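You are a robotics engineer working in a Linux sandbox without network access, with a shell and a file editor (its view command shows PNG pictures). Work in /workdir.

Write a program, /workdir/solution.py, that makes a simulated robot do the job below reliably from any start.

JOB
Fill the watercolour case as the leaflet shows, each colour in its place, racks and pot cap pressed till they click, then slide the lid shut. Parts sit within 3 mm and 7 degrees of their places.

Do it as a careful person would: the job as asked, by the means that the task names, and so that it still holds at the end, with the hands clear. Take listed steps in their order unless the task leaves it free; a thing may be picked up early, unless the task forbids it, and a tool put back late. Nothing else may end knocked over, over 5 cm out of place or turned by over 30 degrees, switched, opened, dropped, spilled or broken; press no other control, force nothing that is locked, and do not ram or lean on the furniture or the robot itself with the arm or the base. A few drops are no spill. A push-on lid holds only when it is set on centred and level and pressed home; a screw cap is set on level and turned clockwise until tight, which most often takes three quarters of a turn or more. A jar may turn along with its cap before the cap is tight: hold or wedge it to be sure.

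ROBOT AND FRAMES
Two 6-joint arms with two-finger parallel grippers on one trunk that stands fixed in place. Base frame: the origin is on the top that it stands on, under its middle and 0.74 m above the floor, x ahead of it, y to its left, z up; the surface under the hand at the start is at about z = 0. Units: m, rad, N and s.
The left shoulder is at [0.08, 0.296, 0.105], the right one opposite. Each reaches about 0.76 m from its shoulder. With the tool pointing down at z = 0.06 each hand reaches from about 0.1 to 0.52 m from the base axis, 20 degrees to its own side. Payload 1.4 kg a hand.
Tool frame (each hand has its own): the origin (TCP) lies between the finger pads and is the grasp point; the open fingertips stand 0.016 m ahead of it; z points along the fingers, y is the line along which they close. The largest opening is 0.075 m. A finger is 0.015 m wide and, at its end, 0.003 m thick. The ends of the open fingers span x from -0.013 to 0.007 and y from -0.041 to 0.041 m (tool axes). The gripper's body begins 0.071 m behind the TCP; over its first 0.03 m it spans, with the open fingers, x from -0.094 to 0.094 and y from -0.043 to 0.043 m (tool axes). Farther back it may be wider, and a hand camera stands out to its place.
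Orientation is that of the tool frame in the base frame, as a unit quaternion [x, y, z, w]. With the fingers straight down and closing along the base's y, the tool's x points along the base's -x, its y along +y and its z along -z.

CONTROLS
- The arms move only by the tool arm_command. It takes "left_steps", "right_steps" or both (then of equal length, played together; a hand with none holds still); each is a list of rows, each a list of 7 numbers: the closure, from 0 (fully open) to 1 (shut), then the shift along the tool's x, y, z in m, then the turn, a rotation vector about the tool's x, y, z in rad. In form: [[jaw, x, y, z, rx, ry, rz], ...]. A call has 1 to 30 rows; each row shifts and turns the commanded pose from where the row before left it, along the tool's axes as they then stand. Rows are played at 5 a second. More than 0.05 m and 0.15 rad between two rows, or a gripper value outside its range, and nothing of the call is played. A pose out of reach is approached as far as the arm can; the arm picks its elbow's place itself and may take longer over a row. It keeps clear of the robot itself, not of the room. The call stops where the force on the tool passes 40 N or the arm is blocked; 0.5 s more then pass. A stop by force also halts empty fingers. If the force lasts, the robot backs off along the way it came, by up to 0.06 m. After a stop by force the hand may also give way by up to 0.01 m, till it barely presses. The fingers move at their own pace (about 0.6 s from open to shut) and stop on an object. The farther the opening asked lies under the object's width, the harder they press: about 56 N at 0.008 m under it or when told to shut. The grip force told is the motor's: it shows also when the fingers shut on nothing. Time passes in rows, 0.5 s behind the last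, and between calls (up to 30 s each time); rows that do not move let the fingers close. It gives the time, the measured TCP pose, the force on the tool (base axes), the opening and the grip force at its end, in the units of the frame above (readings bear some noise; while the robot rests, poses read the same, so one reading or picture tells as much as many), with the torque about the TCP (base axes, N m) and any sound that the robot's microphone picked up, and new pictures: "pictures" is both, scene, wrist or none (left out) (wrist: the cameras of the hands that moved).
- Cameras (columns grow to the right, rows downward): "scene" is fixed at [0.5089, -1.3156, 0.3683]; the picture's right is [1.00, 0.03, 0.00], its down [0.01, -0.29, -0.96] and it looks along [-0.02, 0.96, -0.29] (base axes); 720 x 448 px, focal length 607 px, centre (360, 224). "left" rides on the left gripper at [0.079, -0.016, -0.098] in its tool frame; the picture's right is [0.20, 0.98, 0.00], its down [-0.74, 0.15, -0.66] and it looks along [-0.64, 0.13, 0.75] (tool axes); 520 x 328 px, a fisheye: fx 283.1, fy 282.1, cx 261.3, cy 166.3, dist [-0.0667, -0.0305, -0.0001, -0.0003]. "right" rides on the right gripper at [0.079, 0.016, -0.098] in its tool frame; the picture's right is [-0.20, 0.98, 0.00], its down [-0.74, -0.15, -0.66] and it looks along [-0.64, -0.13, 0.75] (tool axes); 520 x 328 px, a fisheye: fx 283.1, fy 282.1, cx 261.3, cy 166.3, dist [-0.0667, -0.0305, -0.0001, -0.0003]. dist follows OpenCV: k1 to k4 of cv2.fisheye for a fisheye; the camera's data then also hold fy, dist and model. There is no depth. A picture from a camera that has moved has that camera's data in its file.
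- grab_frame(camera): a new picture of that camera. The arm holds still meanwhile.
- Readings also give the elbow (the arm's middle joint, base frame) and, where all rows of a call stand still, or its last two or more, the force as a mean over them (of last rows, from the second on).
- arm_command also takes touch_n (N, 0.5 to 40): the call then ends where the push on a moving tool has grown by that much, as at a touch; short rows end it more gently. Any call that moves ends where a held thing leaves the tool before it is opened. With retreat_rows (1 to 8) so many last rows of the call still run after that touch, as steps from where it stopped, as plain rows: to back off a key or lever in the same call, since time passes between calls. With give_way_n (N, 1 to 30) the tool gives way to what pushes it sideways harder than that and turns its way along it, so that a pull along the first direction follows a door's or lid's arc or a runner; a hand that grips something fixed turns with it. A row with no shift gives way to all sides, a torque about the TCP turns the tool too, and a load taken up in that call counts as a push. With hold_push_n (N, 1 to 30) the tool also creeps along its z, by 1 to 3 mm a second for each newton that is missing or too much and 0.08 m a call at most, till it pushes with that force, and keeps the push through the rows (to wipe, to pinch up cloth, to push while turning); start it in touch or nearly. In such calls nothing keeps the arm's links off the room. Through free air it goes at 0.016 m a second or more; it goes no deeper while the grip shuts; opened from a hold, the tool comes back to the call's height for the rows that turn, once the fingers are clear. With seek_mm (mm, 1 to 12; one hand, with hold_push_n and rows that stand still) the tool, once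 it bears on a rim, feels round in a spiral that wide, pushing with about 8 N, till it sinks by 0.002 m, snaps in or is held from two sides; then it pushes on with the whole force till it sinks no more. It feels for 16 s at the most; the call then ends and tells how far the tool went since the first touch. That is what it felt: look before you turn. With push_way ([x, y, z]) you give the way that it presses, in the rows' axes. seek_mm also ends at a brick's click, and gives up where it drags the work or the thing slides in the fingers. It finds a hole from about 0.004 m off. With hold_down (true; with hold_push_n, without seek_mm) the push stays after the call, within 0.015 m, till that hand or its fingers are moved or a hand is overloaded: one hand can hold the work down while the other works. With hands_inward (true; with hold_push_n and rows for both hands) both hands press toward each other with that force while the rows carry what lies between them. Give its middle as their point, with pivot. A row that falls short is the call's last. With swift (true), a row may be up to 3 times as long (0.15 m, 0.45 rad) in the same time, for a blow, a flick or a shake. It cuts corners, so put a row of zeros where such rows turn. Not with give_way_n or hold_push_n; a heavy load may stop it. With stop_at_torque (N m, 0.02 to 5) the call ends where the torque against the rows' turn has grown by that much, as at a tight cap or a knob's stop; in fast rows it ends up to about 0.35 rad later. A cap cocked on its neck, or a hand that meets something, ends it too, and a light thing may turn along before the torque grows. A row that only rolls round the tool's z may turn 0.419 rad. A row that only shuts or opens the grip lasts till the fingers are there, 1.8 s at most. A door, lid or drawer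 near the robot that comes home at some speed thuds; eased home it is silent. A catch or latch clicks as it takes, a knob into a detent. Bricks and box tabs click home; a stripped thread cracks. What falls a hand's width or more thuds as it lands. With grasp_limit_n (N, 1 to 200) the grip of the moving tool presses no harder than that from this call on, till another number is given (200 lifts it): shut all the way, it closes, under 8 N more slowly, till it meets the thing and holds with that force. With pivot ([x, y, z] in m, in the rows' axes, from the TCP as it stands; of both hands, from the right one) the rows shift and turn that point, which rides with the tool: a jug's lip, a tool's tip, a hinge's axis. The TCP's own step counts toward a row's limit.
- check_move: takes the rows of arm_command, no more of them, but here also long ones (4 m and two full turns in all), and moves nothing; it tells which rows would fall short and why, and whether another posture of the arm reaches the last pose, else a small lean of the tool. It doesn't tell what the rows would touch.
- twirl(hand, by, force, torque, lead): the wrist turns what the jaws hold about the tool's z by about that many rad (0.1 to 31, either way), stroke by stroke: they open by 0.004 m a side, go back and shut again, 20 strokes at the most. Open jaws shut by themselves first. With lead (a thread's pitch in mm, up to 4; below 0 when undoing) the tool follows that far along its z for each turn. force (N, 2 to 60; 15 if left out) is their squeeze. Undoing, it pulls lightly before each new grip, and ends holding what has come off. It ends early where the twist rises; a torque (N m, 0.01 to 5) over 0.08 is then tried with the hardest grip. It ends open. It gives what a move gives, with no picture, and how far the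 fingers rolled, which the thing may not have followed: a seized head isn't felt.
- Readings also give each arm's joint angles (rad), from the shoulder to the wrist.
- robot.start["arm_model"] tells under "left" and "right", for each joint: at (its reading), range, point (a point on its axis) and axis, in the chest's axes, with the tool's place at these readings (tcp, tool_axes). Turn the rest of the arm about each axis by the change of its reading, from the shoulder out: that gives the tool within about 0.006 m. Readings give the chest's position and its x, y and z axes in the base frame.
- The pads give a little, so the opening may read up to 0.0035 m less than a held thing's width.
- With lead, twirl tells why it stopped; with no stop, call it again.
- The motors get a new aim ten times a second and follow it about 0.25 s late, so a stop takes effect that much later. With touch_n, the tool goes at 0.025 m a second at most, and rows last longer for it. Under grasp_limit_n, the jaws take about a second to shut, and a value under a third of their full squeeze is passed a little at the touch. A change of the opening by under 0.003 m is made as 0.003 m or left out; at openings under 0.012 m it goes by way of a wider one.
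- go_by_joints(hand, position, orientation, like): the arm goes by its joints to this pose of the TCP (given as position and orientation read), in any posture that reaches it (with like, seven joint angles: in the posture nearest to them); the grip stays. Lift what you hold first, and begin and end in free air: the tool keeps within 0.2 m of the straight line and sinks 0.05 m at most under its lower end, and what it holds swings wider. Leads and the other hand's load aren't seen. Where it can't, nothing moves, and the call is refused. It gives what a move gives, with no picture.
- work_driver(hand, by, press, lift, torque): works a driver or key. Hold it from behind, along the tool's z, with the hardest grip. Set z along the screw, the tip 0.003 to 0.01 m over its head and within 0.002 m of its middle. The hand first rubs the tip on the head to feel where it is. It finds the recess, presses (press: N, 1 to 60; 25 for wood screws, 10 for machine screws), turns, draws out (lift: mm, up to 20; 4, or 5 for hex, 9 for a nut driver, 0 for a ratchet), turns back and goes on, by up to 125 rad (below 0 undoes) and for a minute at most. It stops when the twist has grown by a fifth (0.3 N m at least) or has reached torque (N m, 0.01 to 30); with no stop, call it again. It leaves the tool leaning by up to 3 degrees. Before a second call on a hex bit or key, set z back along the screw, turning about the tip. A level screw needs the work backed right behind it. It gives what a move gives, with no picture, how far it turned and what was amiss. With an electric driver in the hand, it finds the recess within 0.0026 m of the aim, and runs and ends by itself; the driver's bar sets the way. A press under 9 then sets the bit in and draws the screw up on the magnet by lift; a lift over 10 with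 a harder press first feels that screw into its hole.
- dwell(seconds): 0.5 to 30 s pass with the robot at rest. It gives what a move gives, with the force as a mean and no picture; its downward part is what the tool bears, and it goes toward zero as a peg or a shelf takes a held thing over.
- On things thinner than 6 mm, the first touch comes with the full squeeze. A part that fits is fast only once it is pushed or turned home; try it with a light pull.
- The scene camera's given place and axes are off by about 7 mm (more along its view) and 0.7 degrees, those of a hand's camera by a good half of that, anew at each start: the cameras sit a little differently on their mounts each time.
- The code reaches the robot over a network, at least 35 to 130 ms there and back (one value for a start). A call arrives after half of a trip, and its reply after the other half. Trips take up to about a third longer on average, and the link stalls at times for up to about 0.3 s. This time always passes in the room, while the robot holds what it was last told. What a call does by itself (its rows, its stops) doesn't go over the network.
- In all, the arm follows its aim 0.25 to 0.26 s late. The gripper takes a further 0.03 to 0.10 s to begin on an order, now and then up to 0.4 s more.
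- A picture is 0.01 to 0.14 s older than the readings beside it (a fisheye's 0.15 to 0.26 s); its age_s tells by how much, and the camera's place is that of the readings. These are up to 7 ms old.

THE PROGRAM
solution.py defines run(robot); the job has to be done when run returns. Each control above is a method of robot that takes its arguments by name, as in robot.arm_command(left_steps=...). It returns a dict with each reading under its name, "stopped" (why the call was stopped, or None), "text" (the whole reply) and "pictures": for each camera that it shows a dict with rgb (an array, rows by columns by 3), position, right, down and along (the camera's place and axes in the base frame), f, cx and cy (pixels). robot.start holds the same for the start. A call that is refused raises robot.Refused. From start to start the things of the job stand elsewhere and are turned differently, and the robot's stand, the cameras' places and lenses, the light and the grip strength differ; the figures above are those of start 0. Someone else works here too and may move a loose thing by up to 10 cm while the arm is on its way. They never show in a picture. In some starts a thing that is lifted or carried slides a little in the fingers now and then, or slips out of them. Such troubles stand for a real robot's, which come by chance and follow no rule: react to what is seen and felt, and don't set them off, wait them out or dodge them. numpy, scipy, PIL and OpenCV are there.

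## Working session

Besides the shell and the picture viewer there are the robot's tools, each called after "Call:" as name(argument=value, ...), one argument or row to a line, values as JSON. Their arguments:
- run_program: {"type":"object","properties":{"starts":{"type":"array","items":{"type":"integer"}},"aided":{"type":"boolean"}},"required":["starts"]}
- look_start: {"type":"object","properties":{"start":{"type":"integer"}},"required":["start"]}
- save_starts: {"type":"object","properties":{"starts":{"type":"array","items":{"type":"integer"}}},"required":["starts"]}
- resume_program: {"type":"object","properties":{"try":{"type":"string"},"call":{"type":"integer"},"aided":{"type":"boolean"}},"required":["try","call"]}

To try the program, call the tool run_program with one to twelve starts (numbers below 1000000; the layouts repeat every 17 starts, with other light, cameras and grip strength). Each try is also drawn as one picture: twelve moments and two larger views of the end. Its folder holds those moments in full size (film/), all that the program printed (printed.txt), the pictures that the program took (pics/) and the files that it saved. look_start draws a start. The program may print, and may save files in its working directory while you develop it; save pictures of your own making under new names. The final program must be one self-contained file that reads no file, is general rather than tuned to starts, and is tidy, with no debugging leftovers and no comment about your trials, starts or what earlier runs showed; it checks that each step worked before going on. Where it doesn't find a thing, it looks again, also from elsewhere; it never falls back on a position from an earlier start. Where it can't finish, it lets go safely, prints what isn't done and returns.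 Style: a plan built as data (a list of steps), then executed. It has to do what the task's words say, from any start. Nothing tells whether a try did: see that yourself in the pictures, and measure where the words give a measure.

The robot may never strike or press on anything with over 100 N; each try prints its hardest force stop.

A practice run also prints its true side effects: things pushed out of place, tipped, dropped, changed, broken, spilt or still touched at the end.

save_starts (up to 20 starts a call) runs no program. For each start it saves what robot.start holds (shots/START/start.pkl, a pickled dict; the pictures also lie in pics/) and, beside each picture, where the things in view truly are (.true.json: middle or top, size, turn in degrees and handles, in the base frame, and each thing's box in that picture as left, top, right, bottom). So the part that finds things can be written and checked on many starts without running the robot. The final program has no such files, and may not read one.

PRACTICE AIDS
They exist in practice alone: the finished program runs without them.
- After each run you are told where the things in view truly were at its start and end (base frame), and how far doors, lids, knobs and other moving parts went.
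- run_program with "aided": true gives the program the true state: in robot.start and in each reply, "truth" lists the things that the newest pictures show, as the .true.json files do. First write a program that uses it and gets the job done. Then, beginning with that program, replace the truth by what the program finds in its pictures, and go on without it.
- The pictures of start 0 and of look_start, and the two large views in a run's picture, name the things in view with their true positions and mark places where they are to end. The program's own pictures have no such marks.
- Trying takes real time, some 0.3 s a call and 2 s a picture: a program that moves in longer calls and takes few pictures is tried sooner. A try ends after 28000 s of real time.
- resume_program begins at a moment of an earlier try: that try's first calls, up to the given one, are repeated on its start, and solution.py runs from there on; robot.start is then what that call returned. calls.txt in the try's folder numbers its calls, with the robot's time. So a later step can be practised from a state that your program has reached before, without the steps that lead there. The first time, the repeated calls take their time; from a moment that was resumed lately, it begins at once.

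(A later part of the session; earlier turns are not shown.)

View /workdir/pics/a.png

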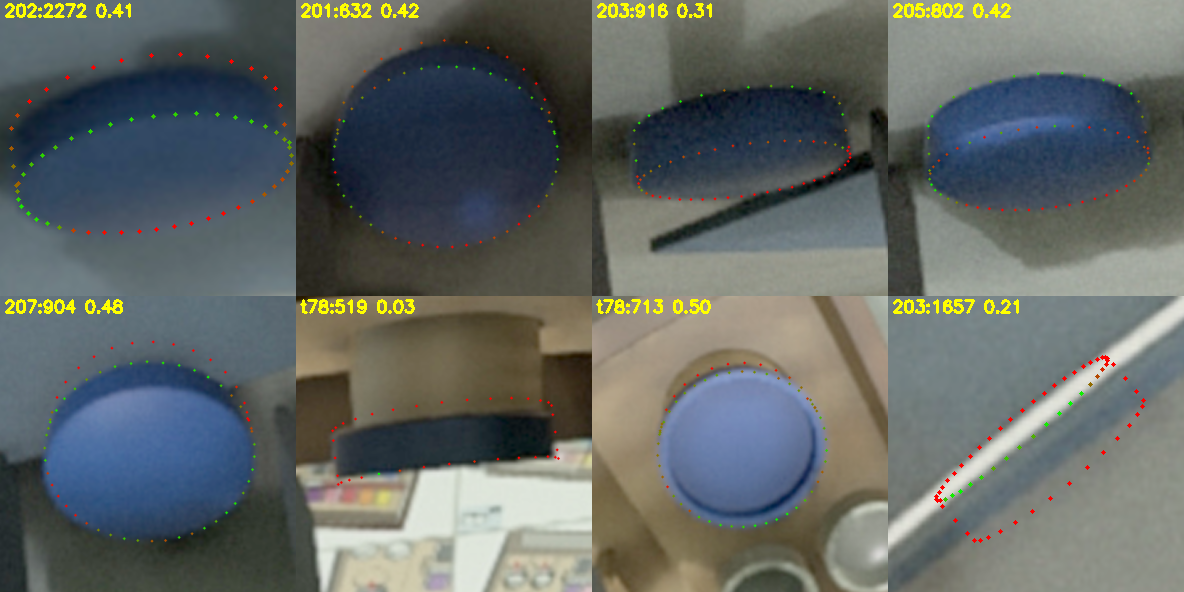

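```bash
cd /workdir && python3 - <<'E'
from ed import *
sub('src/b_vision.py',"""            end[facing(end, eye, 0.25) & (side == face), 6] = ANY
            wires.append(end * (1, 1, 1, sign, sign, 1, 1))""","""            wires.append(end[~(facing(end, eye) & (side == face))] * (1, 1, 1, sign, sign, 1, 1))""")
sub('src/b_vision.py',"""            trust[rows] = ramp(blue, 0.45, 0.7) * np.maximum(ramp(blue + warmth(outer[rows]), 0.05, 0.3), 0.2)
""","""            strength[rows] += KK[0] * (warmth(profile[rows, 2:-6]) - warmth(profile[rows, 6:-2]))
            trust[rows] = ramp(blue, KK[1], KK[2]) * ramp(blue + warmth(outer[rows]), KK[3], KK[4])
""")
sub('src/b_vision.py',"def edge_strength(","KK=[1,.3,.6,.03,.2]\ndef edge_strength(")
sub('src/b_vision.py',"def cylinder_wire(radius, height, eye, face, side=ANY):","def cylinder_wire(radius, height, eye, face, side=ANY):")
sub('src/b_vision.py',"(side == face))]","(side == BLUE))]")
s=open('t132.py').read().replace("out=[]\n","out=[]\nif len(sys.argv)>1: lib.KK[:]=eval(sys.argv[1])\n").replace("print([(o[0]","if len(sys.argv)>2: print([(o[0]").replace("o[3]<.55","o[3]<.5 and o[2]>.2")
open('t132.py','w').write(s)
E
./build.sh; for k in "[0,.3,.6,.03,.2]" "[1,.3,.6,.03,.2]" "[2,.3,.6,.03,.2]" "[1,.2,.5,0,.15]"; do echo $k; python3 t132.py $k | tail -4; done; python3 t132.py "[1,.3,.6,.03,.2]" 1 | tail -1
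```

```text
[0,.3,.6,.03,.2]
new [0.04 0.21 0.48 0.73 0.88 0.91 0.93]
off16 [0.02 0.07 0.09 0.58 0.87 0.9  0.93]
off50 [0.   0.   0.   0.   0.11 0.18 0.3 ]
moved [ 0.05  0.09  0.17  0.91  5.03  7.87 11.08]
[1,.3,.6,.03,.2]
new [0.05 0.23 0.53 0.79 0.91 0.93 0.97]
off16 [0.03 0.08 0.1  0.44 0.9  0.93 0.97]
off50 [0.   0.   0.   0.01 0.11 0.19 0.28]
moved [ 0.1   0.19  0.37  1.02  5.11  9.09 11.66]
[2,.3,.6,.03,.2]
new [0.05 0.26 0.51 0.8  0.91 0.94 0.98]
off16 [0.03 0.07 0.1  0.34 0.9  0.94 0.98]
off50 [0.   0.   0.   0.01 0.11 0.22 0.33]
moved [ 0.1   0.22  0.43  1.33  5.19  9.88 16.62]
[1,.2,.5,0,.15]
new [0.11 0.28 0.55 0.8  0.91 0.93 0.97]
off16 [0.07 0.08 0.1  0.23 0.88 0.92 0.97]
off50 [0.   0.   0.   0.02 0.12 0.27 0.3 ]
moved [ 0.1   0.22  0.38  1.06  5.1   9.46 17.43]
[('t51', 760, 0.29, 0.38), ('101', 353, 0.27, 0.44), ('101', 403, 0.23, 0.34), ('t69', 1727, 0.44, 0.28), ('t69', 1729, 0.4, 0.24), ('t84', 528, 0.49, 0.5), ('t78', 519, 0.68, 0.17), ('t78', 532, 0.25, 0.13), ('t78', 577, 0.36, 0.36), ('t78', 726, 0.33, 0.25), ('t78', 511, 0.59, 0.27), ('t78', 513, 0.28, 0.09), ('203', 746, 0.52, 0.46), ('203', 784, 0.42, 0.39), ('203', 787, 0.29, 0.23), ('203', 916, 0.51, 0.41), ('203', 1657, 0.5, 0.05), ('207', 904, 0.45, 0.48)]
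```

```bash
cd /workdir && sed -i 's/^KK=.*/KK=[.7,.25,.55,.02,.18]/' src/b_vision.py && ./build.sh && cat >> t132.py <<'E'
print(' '.join('%s:%d'%(o[0][-3:],o[1]) for o in sorted([o for o in out if o[2]>.25 and o[3]>.35],key=lambda o:-o[6])[:12]))
E
L=$(python3 t132.py | tail -1); echo $L; sed -i 's/T=f.T$/T=f.T;mv=(T-d["T"])[:3,3]\/MM/; s/a+. %.2f.%f.score/a+" %.2f %.0f %.0f %.0f"%(f.score,*mv)/' t133.py; python3 t133.py cap $L
```

```text
t78:990 t78:979 t78:976 t78:702 t78:763 202:2429 t69:1727 t78:705 101:350 t51:760 t78:565 t78:517
```

View /workdir/pics/a.png

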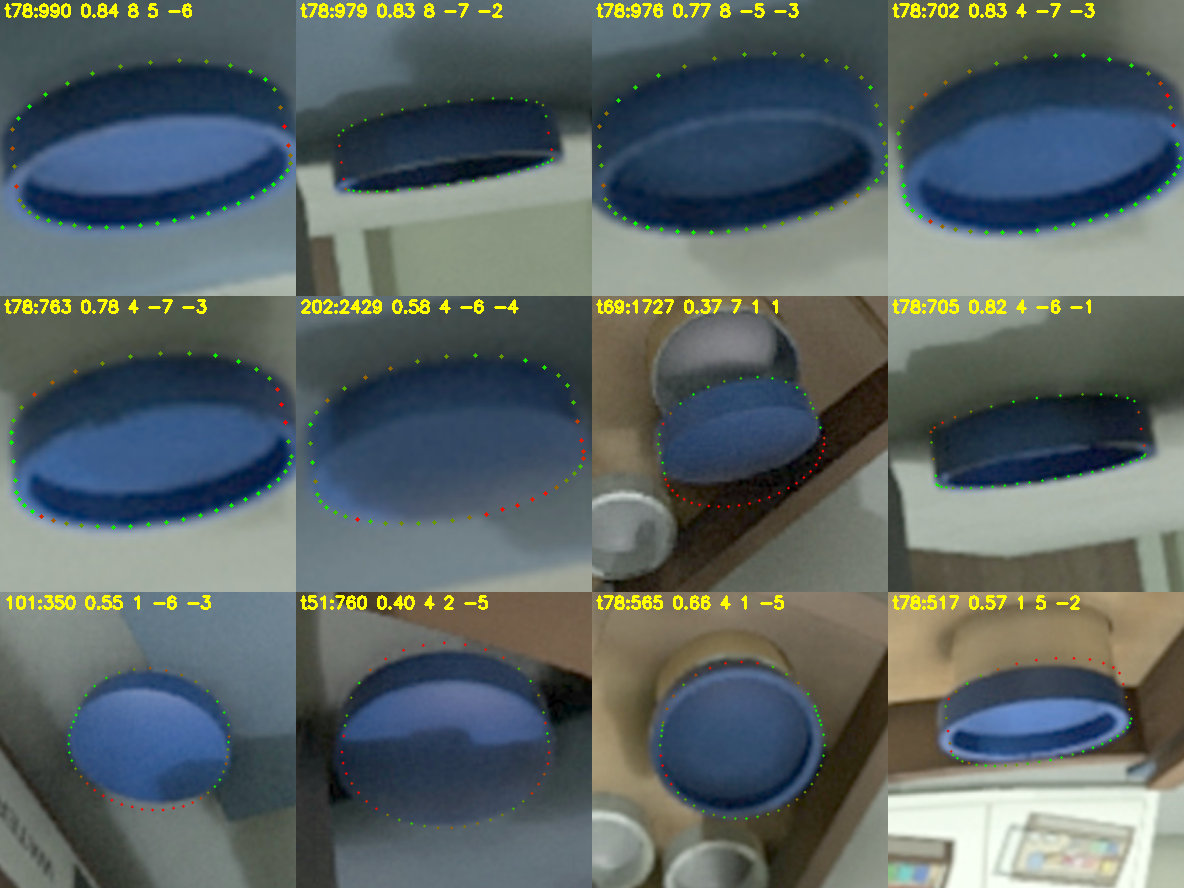

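```bash
cd /workdir && cat > t134.py <<'E'
from vw import *
D=[d for d in pickle.load(open('/tmp/spots_cap.pkl','rb')) if d['score']>.45]
# residuals per sample after a fit, regress on model changes: r_top, r_bottom, z_top, z_bottom jointly with each view's pose
H=np.zeros((4,4));g=np.zeros(4);kind=CAP_KIND
for d in D:
    v,T=d['view'],d['T']
    f=fit(v,kind.wire,T,(.004,.004,.003,.004,.004,.01),(6,4,2.5));T=f.T
    if f.score<.7 or tilt_of(T)>.05: continue
    w=kind.wire(apply(inv(T),v.eye),T[2,:3]);P=apply(T,w[:,:3]);px=v.project(P);t=unit(v.project(P+1e-4*w[:,3:6]@T[:3,:3].T)-px);n=t[:,::-1]*(1,-1)
    o,s=edge_strength(v,px,n,w[:,6],4.5,v.blocked,None);wt=s*np.exp(-.5*(o/1.8)**2);b=wt.argmax(1);r=np.arange(len(b));o,wt=o[r,b],wt[r,b]*v.sees(px)
    A=np.einsum('ni,nij->nj',n,np.stack([v.project(P+1e-5*e)-px for e in np.eye(3)],2)/1e-5)*MM
    rad=unit(w[:,:3]*(1,1,0))@T[:3,:3].T;top=w[:,2]/.01
    B=np.c_[(A*rad).sum(1)*top,(A*rad).sum(1)*(1-top),A[:,2]*top,A[:,2]*(1-top)]
    W=wt[:,None];S=np.linalg.inv(A.T@(W*A)+1e-4*np.eye(3));Pm=B-A@S@A.T@(W*B)
    H+=Pm.T@(W*Pm);g+=Pm.T@(wt*o);v._tone=None
for idx in ([0,2],[0],[2],[0,1,2]):
    print(idx,np.linalg.solve(H[np.ix_(idx,idx)]+.01*np.eye(len(idx)),g[idx]).round(2),np.sqrt(np.diag(np.linalg.inv(H[np.ix_(idx,idx)]+.01*np.eye(len(idx))))).round(2))
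E
python3 t134.py; grep -h -i "cap" shots/0/pics/*scene*.true.json 2>/dev/null | head -2 | cut -c1-300; python3 - <<'E'
import json,glob
f=sorted(glob.glob('/workdir/shots/*/pics/*scene*.true.json'))[0]
J=json.load(open(f));J=J if isinstance(J,list) else J.get('things',J)
print([x for x in J if 'cap' in str(x)][:1])
E
```

```text
[0, 2] [ 0.36 -1.23] [0.05 0.09]
[0] [0.63] [0.04]
[2] [-1.5] [0.08]
[0, 1, 2] [-0.13 -0.49 -1.47] [5.3  5.31 2.58]
[]
```

```bash
cd /workdir && f=$(find . -name "*.true.json" | head -1); python3 - "$f" <<'E'
import json,sys,glob
for f in glob.glob('/workdir/**/*.true.json',recursive=True)[:40]:
    J=json.load(open(f));L=J if isinstance(J,list) else sum((v for v in J.values() if isinstance(v,list)),[])
    X=[x for x in L if isinstance(x,dict) and ('cap' in str(x.get('name')) or 'pot' in str(x.get('name')))]
    if X: print(X);break
E
```

```text
[{'name': 'rinsing pot', 'centre': [0.466, -0.706, 0.012], 'size': [0.038, 0.038, 0.024], 'yaw': 101.0, 'tilt': 0, 'foot_top_z': [0.0, 0.024], 'box': [253, 371, 282, 403]}]
```

```bash
cd /workdir && python3 - <<'E'
import json,sys,glob
names={}
for f in glob.glob('/workdir/**/*.true.json',recursive=True)[:60]:
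    J=json.load(open(f));L=J if isinstance(J,list) else sum((v for v in J.values() if isinstance(v,list)),[])
    for x in L:
        if isinstance(x,dict): names.setdefault(x.get('name'),x)
for n,x in names.items():
    if 'pan' not in n: print(n,x.get('size'),x.get('foot_top_z'))
E
```

```text
watercolour case [0.256, 0.15, 0.051] [0.0, 0.051]
mixing well [0.032, 0.032, 0.017] [0.0, 0.017]
rinsing pot [0.038, 0.038, 0.024] [0.0, 0.024]
travel brush [0.157, 0.009, 0.009] [0.013, 0.024]
sliding lid [0.247, 0.137, 0.021] [0.0, 0.047]
pot cap [0.044, 0.044, 0.009] [0.0, 0.009]
```

```bash
cd /workdir && grep -n "CAP\b\|CAP\[" src/*.py | cut -c1-170; cat src/j_grasps.py
```

```text
src/b_vision.py:265:WELL, POT, CAP = (16.2, 17), (18.8, 24), (20.7, 10)
src/b_vision.py:297:    return cylinder_wire(*CAP, eye, BLUE, BLUE)
src/f_parts.py:78:CAP_KIND = Kind("cap", 1, cap_wire, [upright(CAP[0], *CAP)], rot_z(ALL_ROUND), (ON_SIDE,), (11, 11, 10), mouth=18.7)


# ---------------------------------------------------------------- choosing grasps

HOVER, SPARE, CUP_WALL = 0.055, 0.014, 0.002
AWKWARD = 3.0       # a part that costs more to take is drawn nearer first
TIP = MM * np.array([[-6, 0, 16], [7, 0, 16]])      # the corners of a fingertip, in the tool frame


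@dataclass(eq=False)
class Grasp:
    T: np.ndarray       # the tool in the part's frame as it takes hold
    shut: np.ndarray    # the same once the fingers have shut and lined the part up
    opening: float
    width: float
    cost: float         # of taking the part so
    fitting: float      # the cost of leading it into its seat so
    by_rim: bool = False


def across(centre, lever, width, swings, turn=np.eye(4), most=30, skews=(0,), cost=0.0, floor=-np.inf):
    """Grasps that close along the y axis of turn, swung about it from straight down and skewed; in mm and degrees."""
    poses = turn @ rot_y(np.multiply(swings, DEG)) @ DOWN
    poses[:, :3, 3] = MM * (centre - poses[:, :3, 2] * lever)
    grasps = []
    for T, swing in zip(poses @ pose(-PAD), swings):
        T[2, 3] += max(0, MM * floor - apply(T, TIP)[:, 2].min())
        for skew in skews if abs(swing) < 55 else (0,):
            askew = pose(MM * np.array(centre)) @ rot_z(skew * DEG) @ pose(-MM * np.array(centre))
            grasps.append(Grasp(askew @ T, T, MM * (width + 0.2 * abs(skew)) + SPARE, MM * width,
                                cost + abs(skew) / 20, (swing / 15) ** 2 if abs(swing) <= most else np.inf))
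    return grasps


def overturned(kind, grasps):
    """The like of some grasps for a part that lies upside down."""
    return [replace(grasp, T=kind.overturn @ grasp.T, shut=kind.overturn @ grasp.shut, fitting=np.inf) for grasp in grasps]


def astride(kind, back, height, tilt, gap, end):
    """The tool in a cup's frame, tilted from straight down, with one fingertip so far back from its wall and the other a gap away."""
    return shift(0, -kind.half[0] - back, height) @ rot_x(tilt) @ shift(0, gap / 2, 0.016) @ rot_z(end) @ DOWN @ shift(-PAD[0])


def by_the_rim(kind):
    """Slanting grasps of a cup's near wall, for one that is too far away to be taken across."""
    tall = 2 * kind.half[2]
    return [Grasp(astride(kind, 0.005, 0.008, tilt, opening, end), astride(kind, 0, tall - 0.006, 0, CUP_WALL, end), opening, CUP_WALL,
                  AWKWARD, np.inf, True)
            for tilt, end in zip(*combinations(np.arange(36, 80, 4) * DEG, HALF_TURN)) for opening in [tall / np.sin(tilt) + 0.004]]


ROUND_ABOUT, FROM_ABOVE, ASKEW = np.arange(-180, 180, 7.5), np.arange(-52.5, 53, 7.5), (0, -12, 12)
GRASPS = {
    "pan": across((0, 0, 7), (5, 9, 4), 30, ROUND_ABOUT, skews=ASKEW) + across((0, 0, 7), (5, 9, 2), 20, ROUND_ABOUT, rot_z(np.pi / 2), -1),
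    "rack": across((0, 0, 5), (0, 0, 2.5), 37, FROM_ABOVE, skews=ASKEW, floor=1.5),
    "well": across((0, 0, 8.5), (0, 0, 5), 32, ROUND_ABOUT) + by_the_rim(WELL_KIND),
    "pot": across((0, 0, 12), (0, 0, 6), 38, ROUND_ABOUT) + by_the_rim(POT_KIND),
    "cap": across((0, 0, 4.5), (0, 0, 1), 43, FROM_ABOVE, floor=1.2)
    + overturned(CAP_KIND, across((0, 0, 4.5), (0, 0, 1), 43, FROM_ABOVE[FROM_ABOVE <= 0], floor=1.2)),
    "brush": [grasp for end in HALF_TURN for x in (0, -25, 25, -70)
              for grasp in across((x, 0, 0), (0, 0, 0), 9, FROM_ABOVE, rot_z(end), 30 if abs(x) < 30 else -1, cost=abs(x) / 50, floor=-3.7)],
    "lid": across((0, 0, 12), (0, 0, 1), 14, FROM_ABOVE, most=23, skews=ASKEW, floor=6),
    "case": [grasp for end in HALF_TURN
             for centre, width, yaw in [((x, y, 37), 10, 0) for x in (-90, -45, 0, 45, 90) for y in (70, -70)] + [((-124, 0, 37), 8, np.pi / 2)]
             for grasp in across(centre, (0, 0, 0), width, (0, -15, 15, -30, 30), rot_z(yaw + end), cost=abs(centre[0]) / 100)],
    "board": [grasp for end in HALF_TURN for y in (55, -48)
              for grasp in across((-48, y, 11), (0, 0, 0), 18, FROM_ABOVE, rot_z(np.pi / 2 + end), floor=7.5)],
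}


def hover(T, height=HOVER):
    """The pose that a tool pose is approached from."""
    return pose(height * unit(UP - T[..., :3, 2])) @ T


def tool_costs(room, arm, tools, opening, boxes, leeway=0.02):
    """How awkward it is to bring the tool to each pose from its hover; infinite where that can't be done."""
    q = inverse(arm.root, np.array([tools, hover(tools, 0.012), hover(tools)]))
    slack, tilt = arm.slack(q).min(0), tilt_of(tools @ DOWN)
    costs, able = np.full(slack.shape, np.inf), (slack > leeway) & (tilt < 65 * DEG)
    if able.any():
        q = q[:, able]
        gaps = in_batches(lambda some: room.clearance(arm, some, opening, None, boxes, planning=True), q.swapaxes(0, 1), 100).T
        gaps[0] += 0.002
        costs[able] = (np.where(gaps.min(0) > 0.002, ramp(gaps.min(0), 0.006, 0.002) + 2 * ramp(gaps[1:].min(0), 0.006, 0.002), np.inf)
                       + 3 * ramp(arm.self_gap(q[0], opening), 0.014, 0.003) + 1.5 * ramp((q - arm.bend(q))[0, :, 2], 0.7, 0.42)
                       + 0.03 * np.abs(q[0, :, 4:]) @ (3, 1))
    for T in room.mishaps:
        costs += 1.5 * ramp(norm(tools[..., :3, 3] - T[:3, 3]), 0.12, 0.07) * ramp(norm(norm(tools[..., :3, :3] - T[:3, :3])), 0.6, 0.15)
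    return costs + (tilt / (45 * DEG)) ** 2 + 0.6 * ramp(slack, 0.25, 0.02)


def grasp_costs(room, arm, grasps, poses, boxes, taking, seating):
    """How awkward each grasp of a part is at each of its poses."""
    openings = np.array([grasp.opening - 0.004 * seating for grasp in grasps])
    tools = poses @ np.array([grasp.T if taking else grasp.shut for grasp in grasps])[:, None]
    costs = np.zeros(tools.shape[:2]) + np.array([[grasp.cost if taking else 0] for grasp in grasps])
    for opening in np.unique(openings):
        costs[openings == opening] += tool_costs(room, arm, tools[openings == opening], opening, boxes, 0.14 if seating else 0.02)
    return costs


def uneven(room, kind, poses):
    """Whether a part at each pose would lie on or by the edge of a board."""
    rim = kind.rim[::4]
    return np.ptp(room.ground(apply(poses, rim + 0.008 * unit(rim * (1, 1, 0)))), axis=-1) > 0


def free_places(room, part, arms):
    """A few level poses on even ground, clear of other things, that the arms reach with ease."""
    kind, points = part.kind, bench_points(room)
    points[:, 2] = room.ground(points)
    boxes = [(T, np.subtract(low, high[2] / 2), np.add(high, high[2] / 2)) for T, low, high in room.boxes([part]) if high[2] > BOARD_HEIGHT]
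    reaches = np.array([norm(points[:, :2] - arm.root[:2]) for arm in arms])
    places = []
    for arm, reach in zip(arms, reaches):
        for yaw in [0] if kind.round else np.arange(0, (2 if kind is BRUSH_KIND else 1) * np.pi, np.pi / 4):
            poses = pose(points) @ rot_z(heading(points - arm.root) + yaw)
            gaps = room.plan_gap(poses, kind.rim, boxes)
            costs = np.where(gaps > 0.008, 3 * ramp(gaps, 0.04, 0.005), np.inf) + 3 * uneven(room, kind, poses)
            for off in (reach - 0.3, reach - 0.41, reach - 0.52, np.abs(reaches - 0.33).max(0)):
                best = (costs + 8 * np.abs(off) + norm(points - part.middle)).argmin()
                places += [poses[best]] * bool(np.isfinite(costs[best]))
                costs = costs + ramp(norm(points - points[best]), 0.1, 0.03)
    return places


@dataclass
class Move:
    arm: Arm
    grasp: Grasp
    start: np.ndarray       # of the part's equal poses at either end, those that the grasp goes with
    end: np.ndarray
    cost: float = 0.0       # of taking the part
    last: bool = False      # whether it ends in the seat


def leaning(kind, T, place, degrees):
    """A part at rest at T, and the same tipped onto its edges by so much, about the axes of a level place."""
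    middle = apply(T, kind.middle)
    poses = pose(middle) @ rot(degrees * DEG * np.vstack([0 * UP, place[:3, :2].T, -place[:3, :2].T])) @ pose(-middle) @ T
    lows = apply(poses, kind.rim)[..., 2].min(-1)
    return pose(np.outer(lows[0] - lows, UP)) @ poses


def first_move(room, arms, part, seat, fitters=()):
    """The first of the easiest moves, with regrasps where needed, by which one of the fitters seats a part.

    Without a seat the part is to stand upright anywhere. None if there are no such moves.
    """
    kind, holder = part.kind, next((arm for arm in arms if arm.held is part), None)
    grasps = [grasp for grasp in GRASPS[kind.name] if part.T[2, 2] > 0.9 or not grasp.by_rim]
    grasps += [replace(holder.grasp, shut=inv(holder.hold), cost=np.inf, fitting=np.inf)] if holder else []
    toppled = len(kind.rests) > 1 and bool(holder or part.T[2, 2] < 0.7)

    def options(poses, taking, skip=(), seating=False):
        """By arm and grasp, the least cost at some poses, of which the first is preferred, and the equal pose that has it."""
        poses = (np.reshape(poses, (-1, 1, 4, 4)) @ kind.symmetry).reshape(-1, 4, 4)
        costs = np.array([grasp_costs(room, arm, grasps, poses, room.boxes([part, *skip]), taking, seating) for arm in arms])
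        costs[..., len(kind.symmetry):] += 1
        tools = poses @ np.array([grasp.T for grasp in grasps])[:, None]
        top = apply(poses[0], kind.middle) + np.abs(poses[0, 2, :3]) @ kind.half * UP
        for lookouts in [tools] * (seating or taking) + [hover(tools)] * taking:
            eyes = np.array([apply(lookouts, arm.mount[:3, 3]) for arm in arms]).reshape(-1, 3)
            costs += 0.7 * room.behind_walls(eyes, top).reshape(costs.shape)
        return [costs.min(-1), poses[costs.argmin(-1)]]

    def stop(place, rest, lean):
        """The options for setting the part down on a place and for taking it again."""
        T = room.settled(kind, place @ rest)
        return options(leaning(kind, T, place, lean) if toppled else T, False), options(T, True)

    def price(a, b):
        return 1.5 + (a[0] + b[0]).min()

    here, goals = options(part.T, True), []
    if holder:
        here[0] = np.where([[arm is holder and grasp is grasps[-1] for grasp in grasps] for arm in arms], 0, np.inf)
    if seat is not None:
        beneath = [other for other in room.parts if other.seat is not None and other.kind in (RACK_KIND, POT_KIND)
                   and norm((other.T - seat)[:2, 3]) < other.kind.half.max()]
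        goals = [options(seat, False, beneath, True)]
        goals[0][0] = 2 * goals[0][0] + [[grasp.fitting if arm in fitters else np.inf for grasp in grasps] for arm in arms]
    ways = [(price(here, goal), goal) for goal in goals]
    if np.isfinite(here[0]).any() and min([cost for cost, _ in ways], default=np.inf) > 3.5:
        places = free_places(room, part, arms)
        stops = [stop(place, kind.rests[0], 28) for place in places]
        onward = [(min((price(up, goal) for goal in goals), default=0), down) for down, up in stops]
        ways += [(price(here, down) + cost, down) for cost, down in onward]
        if not any(np.isfinite(cost) for cost, _ in ways):
            ends, lean = HALF_TURN + np.pi / 2 * kind.round, 0 if kind is CAP_KIND else 20
            stops += [stop(place @ rot_z(end), rest, lean) for place in places for end in ends for rest in kind.rests[1:3] * toppled]
            ways += [(price(here, down) + min(price(up, stand) + cost for cost, stand in onward), down) for down, up in stops]
    cost, there = min(ways, key=lambda way: way[0], default=(np.inf, None))
    if not np.isfinite(cost):
        return None
    best = np.unravel_index((here[0] + there[0]).argmin(), here[0].shape)
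    return Move(arms[best[0]], grasps[best[1]], here[1][best], there[1][best], here[0][best], any(there is goal for goal in goals))


def farthest_move(room, arms, part, path):
    """The move that slides a thing farthest along a path of poses, and the poses that it takes it through."""
    grasps, options = [grasp for grasp in GRASPS[part.kind.name] if np.array_equal(grasp.T, grasp.shut)], []
    for arm in arms:
        for poses in path @ part.kind.symmetry[:, None]:
            tools = poses[:, None] @ np.array([grasp.T for grasp in grasps])
            costs = tool_costs(room, arm, tools[0], grasps[0].opening, room.boxes([part]))
            able = np.isfinite(tool_costs(room, arm, tools, grasps[0].opening, []))
            for grasp, cost, count, T in zip(grasps, costs, np.cumprod(able, 0).sum(0), tools[0]):
                options.append((cost + grasp.cost + 3 * norm(T[:3, 3] - arm.root) - count, arm, grasp, poses[:count]))
    cost, arm, grasp, poses = min(options, key=lambda option: option[0])
    if not np.isfinite(cost) or len(poses) < 2:
        raise Trouble(f"the {part.kind.name} is out of reach")
    return Move(arm, grasp, poses[0], poses[-1]), poses
```

```bash
cd /workdir && python3 - <<'E'
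from ed import *
sub('src/b_vision.py',"(18.8, 24), (20.7, 10)","(18.8, 24), (21.4, 9)")
sub('src/f_parts.py',"(11, 11, 10), mouth=18.7)","(11, 11, 9), mouth=19.3)")
sub('src/m_plan.py',"(*POT_SEAT, 29.4), 7)","(*POT_SEAT, 30.4), 6)")
s=open('t132.py').read()
s=s.replace("norm(between(T,f.T)[:3])/MM))","norm(between(T,f.T)[:3])/MM,(T-d['T0'])[2,3]/MM,(fit(v,CAP_KIND.wire,f.T,(.01,.01,.01,.004,.004,.01),(4,2.5)).T-d['T0'])[2,3]/MM))").replace("'moved']","'moved','dz old','dz free']")
open('t132.py','w').write(s)
E
./build.sh; L=$(python3 t132.py | tee /dev/stderr | tail -1); python3 t134.py;  python3 t133.py cap $(echo $L | cut -d' ' -f1-8)
```

```text
[0, 2] [ 0.39 -0.49] [0.05 0.09]
[0] [0.49] [0.05]
[2] [-0.76] [0.08]
[0, 1, 2] [-4.8  -5.18 -2.92] [4.95 4.95 2.32]old [0.26 0.29 0.39 0.62 0.75 0.77 0.85]
new [0.06 0.25 0.58 0.83 0.95 0.96 0.97]
off16 [0.05 0.07 0.09 0.27 0.94 0.96 0.97]
off50 [0.   0.   0.   0.01 0.11 0.21 0.32]
moved [1.26 1.44 2.31 3.17 5.6  8.31 9.7 ]
dz old [-4.9  -3.19 -1.63 -0.1   3.19  4.43  5.8 ]
dz free [-10.48  -8.38  -5.47  -2.56   0.09   1.9    3.16]
101:350 t69:1727 t78:990 t78:976 t51:760 t78:517 203:746 t78:702 202:2429 t95:218 t78:763 207:904
```

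View /workdir/pics/a.png

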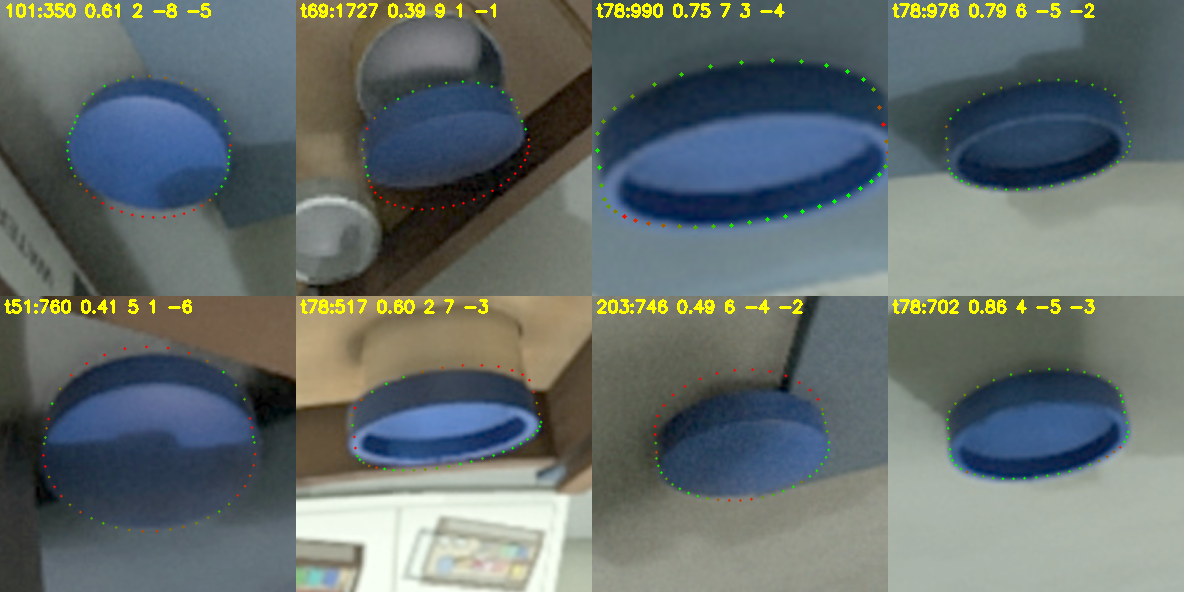

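```bash
cd /workdir && cat > t135.py <<'E'
from vw import *
import re
out={}
for d in sorted(glob.glob('runs/06[2-9]_*')):
    k=None
    try: L=open(d+'/notes.txt').readlines()
    except Exception: continue
    for l in L:
        m=re.match(r"(\d+) spot (\w+) \w+ \[(.*?)\] \[(.*?)\] tilt (\d+)",l)
        if m: k,c,t=m[2],int(m[1]),int(m[5])
        m=re.match(r"(\d+) feel: seen (\S+) felt \[\s*(\S+)\s+(\S+?)\s*\]",l)
        if m and t<3 and abs(float(m[3])-float(m[4]))<.5: out.setdefault(k,[]).append((float(m[2])-float(m[3]),d[5:],c,float(m[3]),float(m[2])))
for k,L in out.items(): print(k,len(L),np.percentile([x[0] for x in L],[10,25,50,75,90]).round(1))
D={(d['run'],d['call']):d for d in pickle.load(open('/tmp/spots_cap.pkl','rb'))}
for r,h in ((21.4,9),(21.1,8.6),(20.9,8.6),(20.7,8.4)):
    E=[];S=[]
    for e,run,c,felt,seen in out['cap']:
        if (run,c) not in D: continue
        d=D[run,c];v=d['view'];T=d['T']
        f=close_fit(v,CAP_KIND,lambda eye,up:cylinder_wire(r,h,eye,BLUE,BLUE),shift(z=-seen*MM)@T if 0 else T,np.diag([.006,.006,.006,.004,.004,.05])**2,(6,4,2.5))
        E.append(e+(f.T-T)[2,3]/MM);S.append(f.score)
    print(r,h,len(E),np.percentile(E,[10,25,50,75,90]).round(1),np.mean(S).round(3))
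E
python3 t135.py
```

```text
rack 60 [-1.5 -1.2 -0.8 -0.6 -0.3]
pan 331 [-4.6 -3.8 -2.8 -1.4 -0.1]
well 101 [-4.5 -3.  -2.5 -1.9 -1.3]
pot 44 [-6.3 -5.2 -4.2 -3.2 -2.1]
brush 31 [-3.3 -1.8  0.   1.8  5.1]
cap 34 [-1.6 -1.   0.1  1.1  1.3]
21.4 9 33 [-4.3 -3.4 -2.9 -2.3 -1.9] 0.911
21.1 8.6 33 [-2.4 -0.9 -0.4  0.   0.4] 0.917
20.9 8.6 33 [-1.5 -0.   0.7  1.2  1.7] 0.916
20.7 8.4 33 [-0.3  1.3  2.2  2.9  3.4] 0.917
```

```bash
cd /workdir && python3 - <<'E'
from ed import *
sub('src/b_vision.py',"(21.4, 9)","(21.1, 8.8)")
sub('src/f_parts.py',"[upright(CAP[0], *CAP)]","[upright(21.2, 21.2, 9)]")
sub('src/b_vision.py',"KK=[.7,.25,.55,.02,.18]\n","")
sub('src/b_vision.py',"KK[0] *","0.7 *")
sub('src/b_vision.py',"ramp(blue, KK[1], KK[2]) * ramp(blue + warmth(outer[rows]), KK[3], KK[4])","ramp(blue, 0.25, 0.55) * ramp(blue + warmth(outer[rows]), 0.02, 0.18)")
E
./build.sh; cat t125.py; W=150 ./ev.sh 069_start203 955 1290 | head -30
```

```text
# t125.py RUN ck a-b [c-d case views] [radius]: replay find_parts of a search
from dl import *
import os
w=loadck(sys.argv[1],sys.argv[2]);room=w.room;V,_=views_of(sys.argv[1]);lib.note=lambda *a:None
def rng(s): a,b=map(int,s.split('-'));return [v for c,v in V.items() if a<=c<=b]
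views=rng(sys.argv[3]);cv=w.aligned(rng(sys.argv[4])) if len(sys.argv)>4 else []
R=float(os.environ.get("R",.17));middle=w.busy.tool[:3,3]
P=bench_points(room,whole=True);P=P[norm(P[:,:2]-middle[:2])<R+.07]
known=[p for p in room.parts if p.seat is not None or norm((p.middle-middle)[:2])>R];room.parts=list(known);t=time.time()
find_parts(room,views,P,cv,.35)
print(len(views),len(cv),'%.0fs'%(time.time()-t),' '.join('%s(%.0f %.0f %.0f t%.0f s%.2f)'%(p.colour or p.kind.name,*p.middle/MM,tilt_of(p.T)/DEG,p.score) for p in room.parts[len(known):]))
955 SITS cap [0.2, 0.11, 0.17, 0.22] [-1.2  1.6 -3.8]
955 TROUBLE pot cap the pot cap is not to be seen in its seat t3 1402s
992 search 8 views; found [] 17
992 STEP pot cap
1106 search 32 views; found [(lid, (0.93)), (brush, (0.53)), (cap, (0.41))] 18
1112   again [(lid, (0.93)), (brush, (0.7))] 17
1112 TROUBLE pot cap the pot cap was not found t4 1669s
1143 search 10 views; found [(lid, (0.93)), (brush, (0.78)), (cap, (0.36))] 18
1149   again [(lid, (0.93)), (brush, (0.64))] 17
1149 STEP pot cap
1270 search 33 views; found [(lid, (0.92)), (brush, (0.7)), (cap, (0.38))] 18
1270   again [(lid, (0.92)), (brush, (0.7))] 17
1270 TROUBLE pot cap the pot cap was not found t5 1867s
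```

```bash
cd /workdir && python3 - <<'E'
from vw import *
V,_=views_of('069_start203');print([c for c in V if 955<c<=992])
E
python3 t125.py 069_start203 t3 956-980 981-992; python3 t123.py pot 069_start203:983 069_start203:986 069_start203:989 069_start203:992
```

```text
[959, 962, 965, 968, 971, 974, 977, 980, 983, 986, 989, 992]
8 4 3s 
```

View /workdir/pics/a.png

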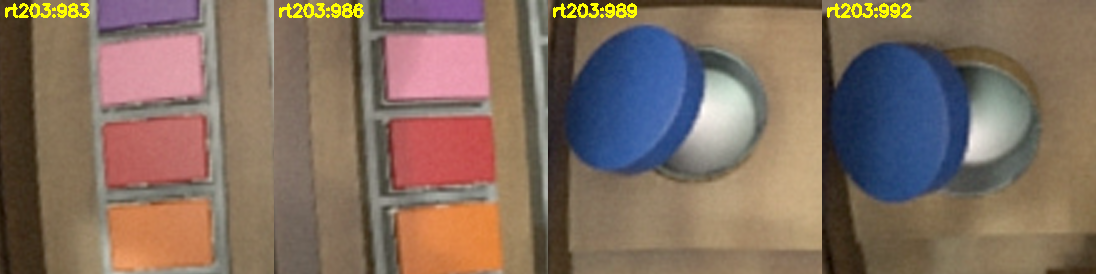

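```bash
cd /workdir && cat dev.py | head -90; cat x20.py x21.py rs.sh
```

```text
# ================================================================ development harness
import pickle, io, glob as _glob, traceback, time as _time
np.set_printoptions(precision=1, suppress=True, linewidth=200)
QUIET = False
class Spy:
    def __init__(s, robot, count=0):
        s.robot, s.count, s.log, s.start, s.Refused, s.views = robot, count, [], robot.start, robot.Refused, []
    def __getattr__(s, name):
        def call(**k):
            s.count += 1
            r = getattr(s.robot, name)(**k)
            s.log.append((s.count, name, {a: b for a, b in k.items() if 'steps' not in a}, {a: b for a, b in r.items() if a != 'pictures'}))
            extra = [l for l in r['text'].split('\n') if not l.startswith(('left_', 'right_', 'chest', 'clock')) and 'joints allow' not in l]
            if name != 'grab_frame' and extra: note('  >>', ' | '.join(extra)[:300])
            return r
        return call
SPY = None
LINES = []
def note(*items):
    def show(x):
        if isinstance(x, np.ndarray) and x.shape == (6,): return '[%.1f %.1f %.1f | %.1f %.1f %.1f]' % (*(x[:3] / MM), *(x[3:] / DEG))
        return str(x)
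    line = ' '.join([str(SPY.count if SPY else '')] + [show(x) for x in items])
    LINES.append(line)
    if not QUIET: print(line)
def _shared():
    out = {n: v for n, v in globals().items() if isinstance(v, (type, Kind, type(note))) and getattr(v, '__module__', None) == note.__module__}
    out['SPY'] = SPY
    return out
def dump(obj, path):
    names = {id(v): n for n, v in _shared().items() if v is not None}
    class P(pickle.Pickler):
        def persistent_id(s, o): return names.get(id(o))
    with open(path, 'wb') as f: P(f).dump(obj)
def undump(path):
    class U(pickle.Unpickler):
        def persistent_load(s, n): return globals()[n]
    with open(path, 'rb') as f: return U(f).load()
def checkpoint(w, name):
    dump((SPY.count, w), f'ck_{name}.pkl'); flush(); return name + ' %ds' % (_time.time() - T0)
T0 = _time.time()
def flush():
    open('notes.txt', 'w').write('\n'.join(LINES) + '\n')
_look = Room.look
def _spied_look(room, arm):
    v = _look(room, arm)
    if SPY is not None and room.case is not None:
        SPY.views.append(dict(call=SPY.count, rgb=cv2.imencode('.jpg', v.rgb, [1, 97, cv2.IMWRITE_JPEG_SAMPLING_FACTOR, cv2.IMWRITE_JPEG_SAMPLING_FACTOR_444])[1], T=v.T, tool=v.tool, gap=v.gap, arm=arm.name, blocked=np.packbits(v.blocked), gain=v.gain, focal=v.focal, centre=v.centre, dist=v.dist,
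                              case=room.case.T, parts=[(p.kind.name, p.T, p.colour) for p in room.parts], hold=arm.hold, held=arm.held and arm.held.kind.name))
    return v
Room.look = _spied_look
Arm.force = property(lambda arm: np.array(arm.reply[arm.name + '_contact_force']))
_follow = Arm.follow
LAGS = []
def _spied_follow(arm, path, pace=0.04, still=1, forces=(0 * UP,), **k):
    q0 = arm.q
    _follow(arm, path, pace, still, forces, **k)
    if len(path): LAGS.append(dict(call=SPY.count, arm=arm.name, q0=q0, path=np.array(path), pace=pace, still=still, force=np.array(forces[-1]), aim=arm.aim, motor=arm.motor, q=arm.q, droop=arm.droop(arm.q), z=arm.tool[2, 3], friction=arm.friction(arm.q), rub=arm.rub))
Arm.follow = _spied_follow
_final_run = run
def run(robot):
    global SPY
    SPY = Spy(robot)
    try:
        if RESUME:
            SPY.count, w = undump(_glob.glob('/workdir/runs/%s*/ck_%s.pkl' % RESUME)[0])
        else:
            w = Worker(SPY)
        experiment(w)
    except Exception:
        print(" | ".join(l.strip() for l in traceback.format_exc(limit=-4).split("\n")[1:] if "~" not in l and "^" not in l)[-600:])
    finally:
        pickle.dump(dict(log=SPY.log, views=SPY.views, lags=LAGS), open('log.pkl', 'wb')); open('notes.txt', 'w').write('\n'.join(LINES) + '\n')
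def pick(w, name, colour=None, k=0):
    return [p for p in w.room.parts if p.kind.name == name and (colour is None or p.colour == colour)][k]
def truth(name, near=None):
    """the true place of a thing in the case's frame (mm), from the latest reply that lists both"""
    L = [e[3]['truth'] for e in SPY.log if e[3].get('truth')]
    if not L: return None
    cases = [t for l in L for t in l if t['name'] == 'watercolour case']
    if not cases: return None
    C = flat(*cases[-1]['centre'][:2], cases[-1]['yaw'] * DEG)
    out = [(apply(inv(C), np.array(t['centre'])) / MM, wrap(t['yaw'] - cases[-1]['yaw'], 180), t['tilt']) for t in L[-1] if name in t['name']]
    if near is not None: out = sorted(out, key=lambda o: norm(o[0][:2] - np.array(near)[:2]))[:1]
    return ' '.join('T(%.1f %.1f %.1f y%d t%d)' % (*(o[0] - (0 if near is None else np.array(near))), o[1], o[2]) for o in out)
RESUME = None
def experiment(w):
    global QUIET
    QUIET = True
    left = work(w)
    print("LEFT", [s.name for s in left][:3], "calls", SPY.count, "clock", w.busy.reply.get("clock"), "real %.0f" % (_time.time() - T0))
RESUME = None
def experiment(w):
    global QUIET
    QUIET = True
    for s in PLAN[1:15]: w.done[s.name] = None
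    left = work(w)
    print("LEFT", [s.name for s in left][:2], "real %.0f" % (_time.time() - T0))
#!/bin/bash
# rs.sh RUN ck END : build a resume test that stops before PLAN[END]
cd /workdir; sed "s/@R/$1/; s/@C/$2/; s/@E/$3/" x22.t > x22.py; ./build.sh dev.py x22.py; grep " $2 [0-9]*s$" runs/$1/notes.txt | cut -c1-100
```

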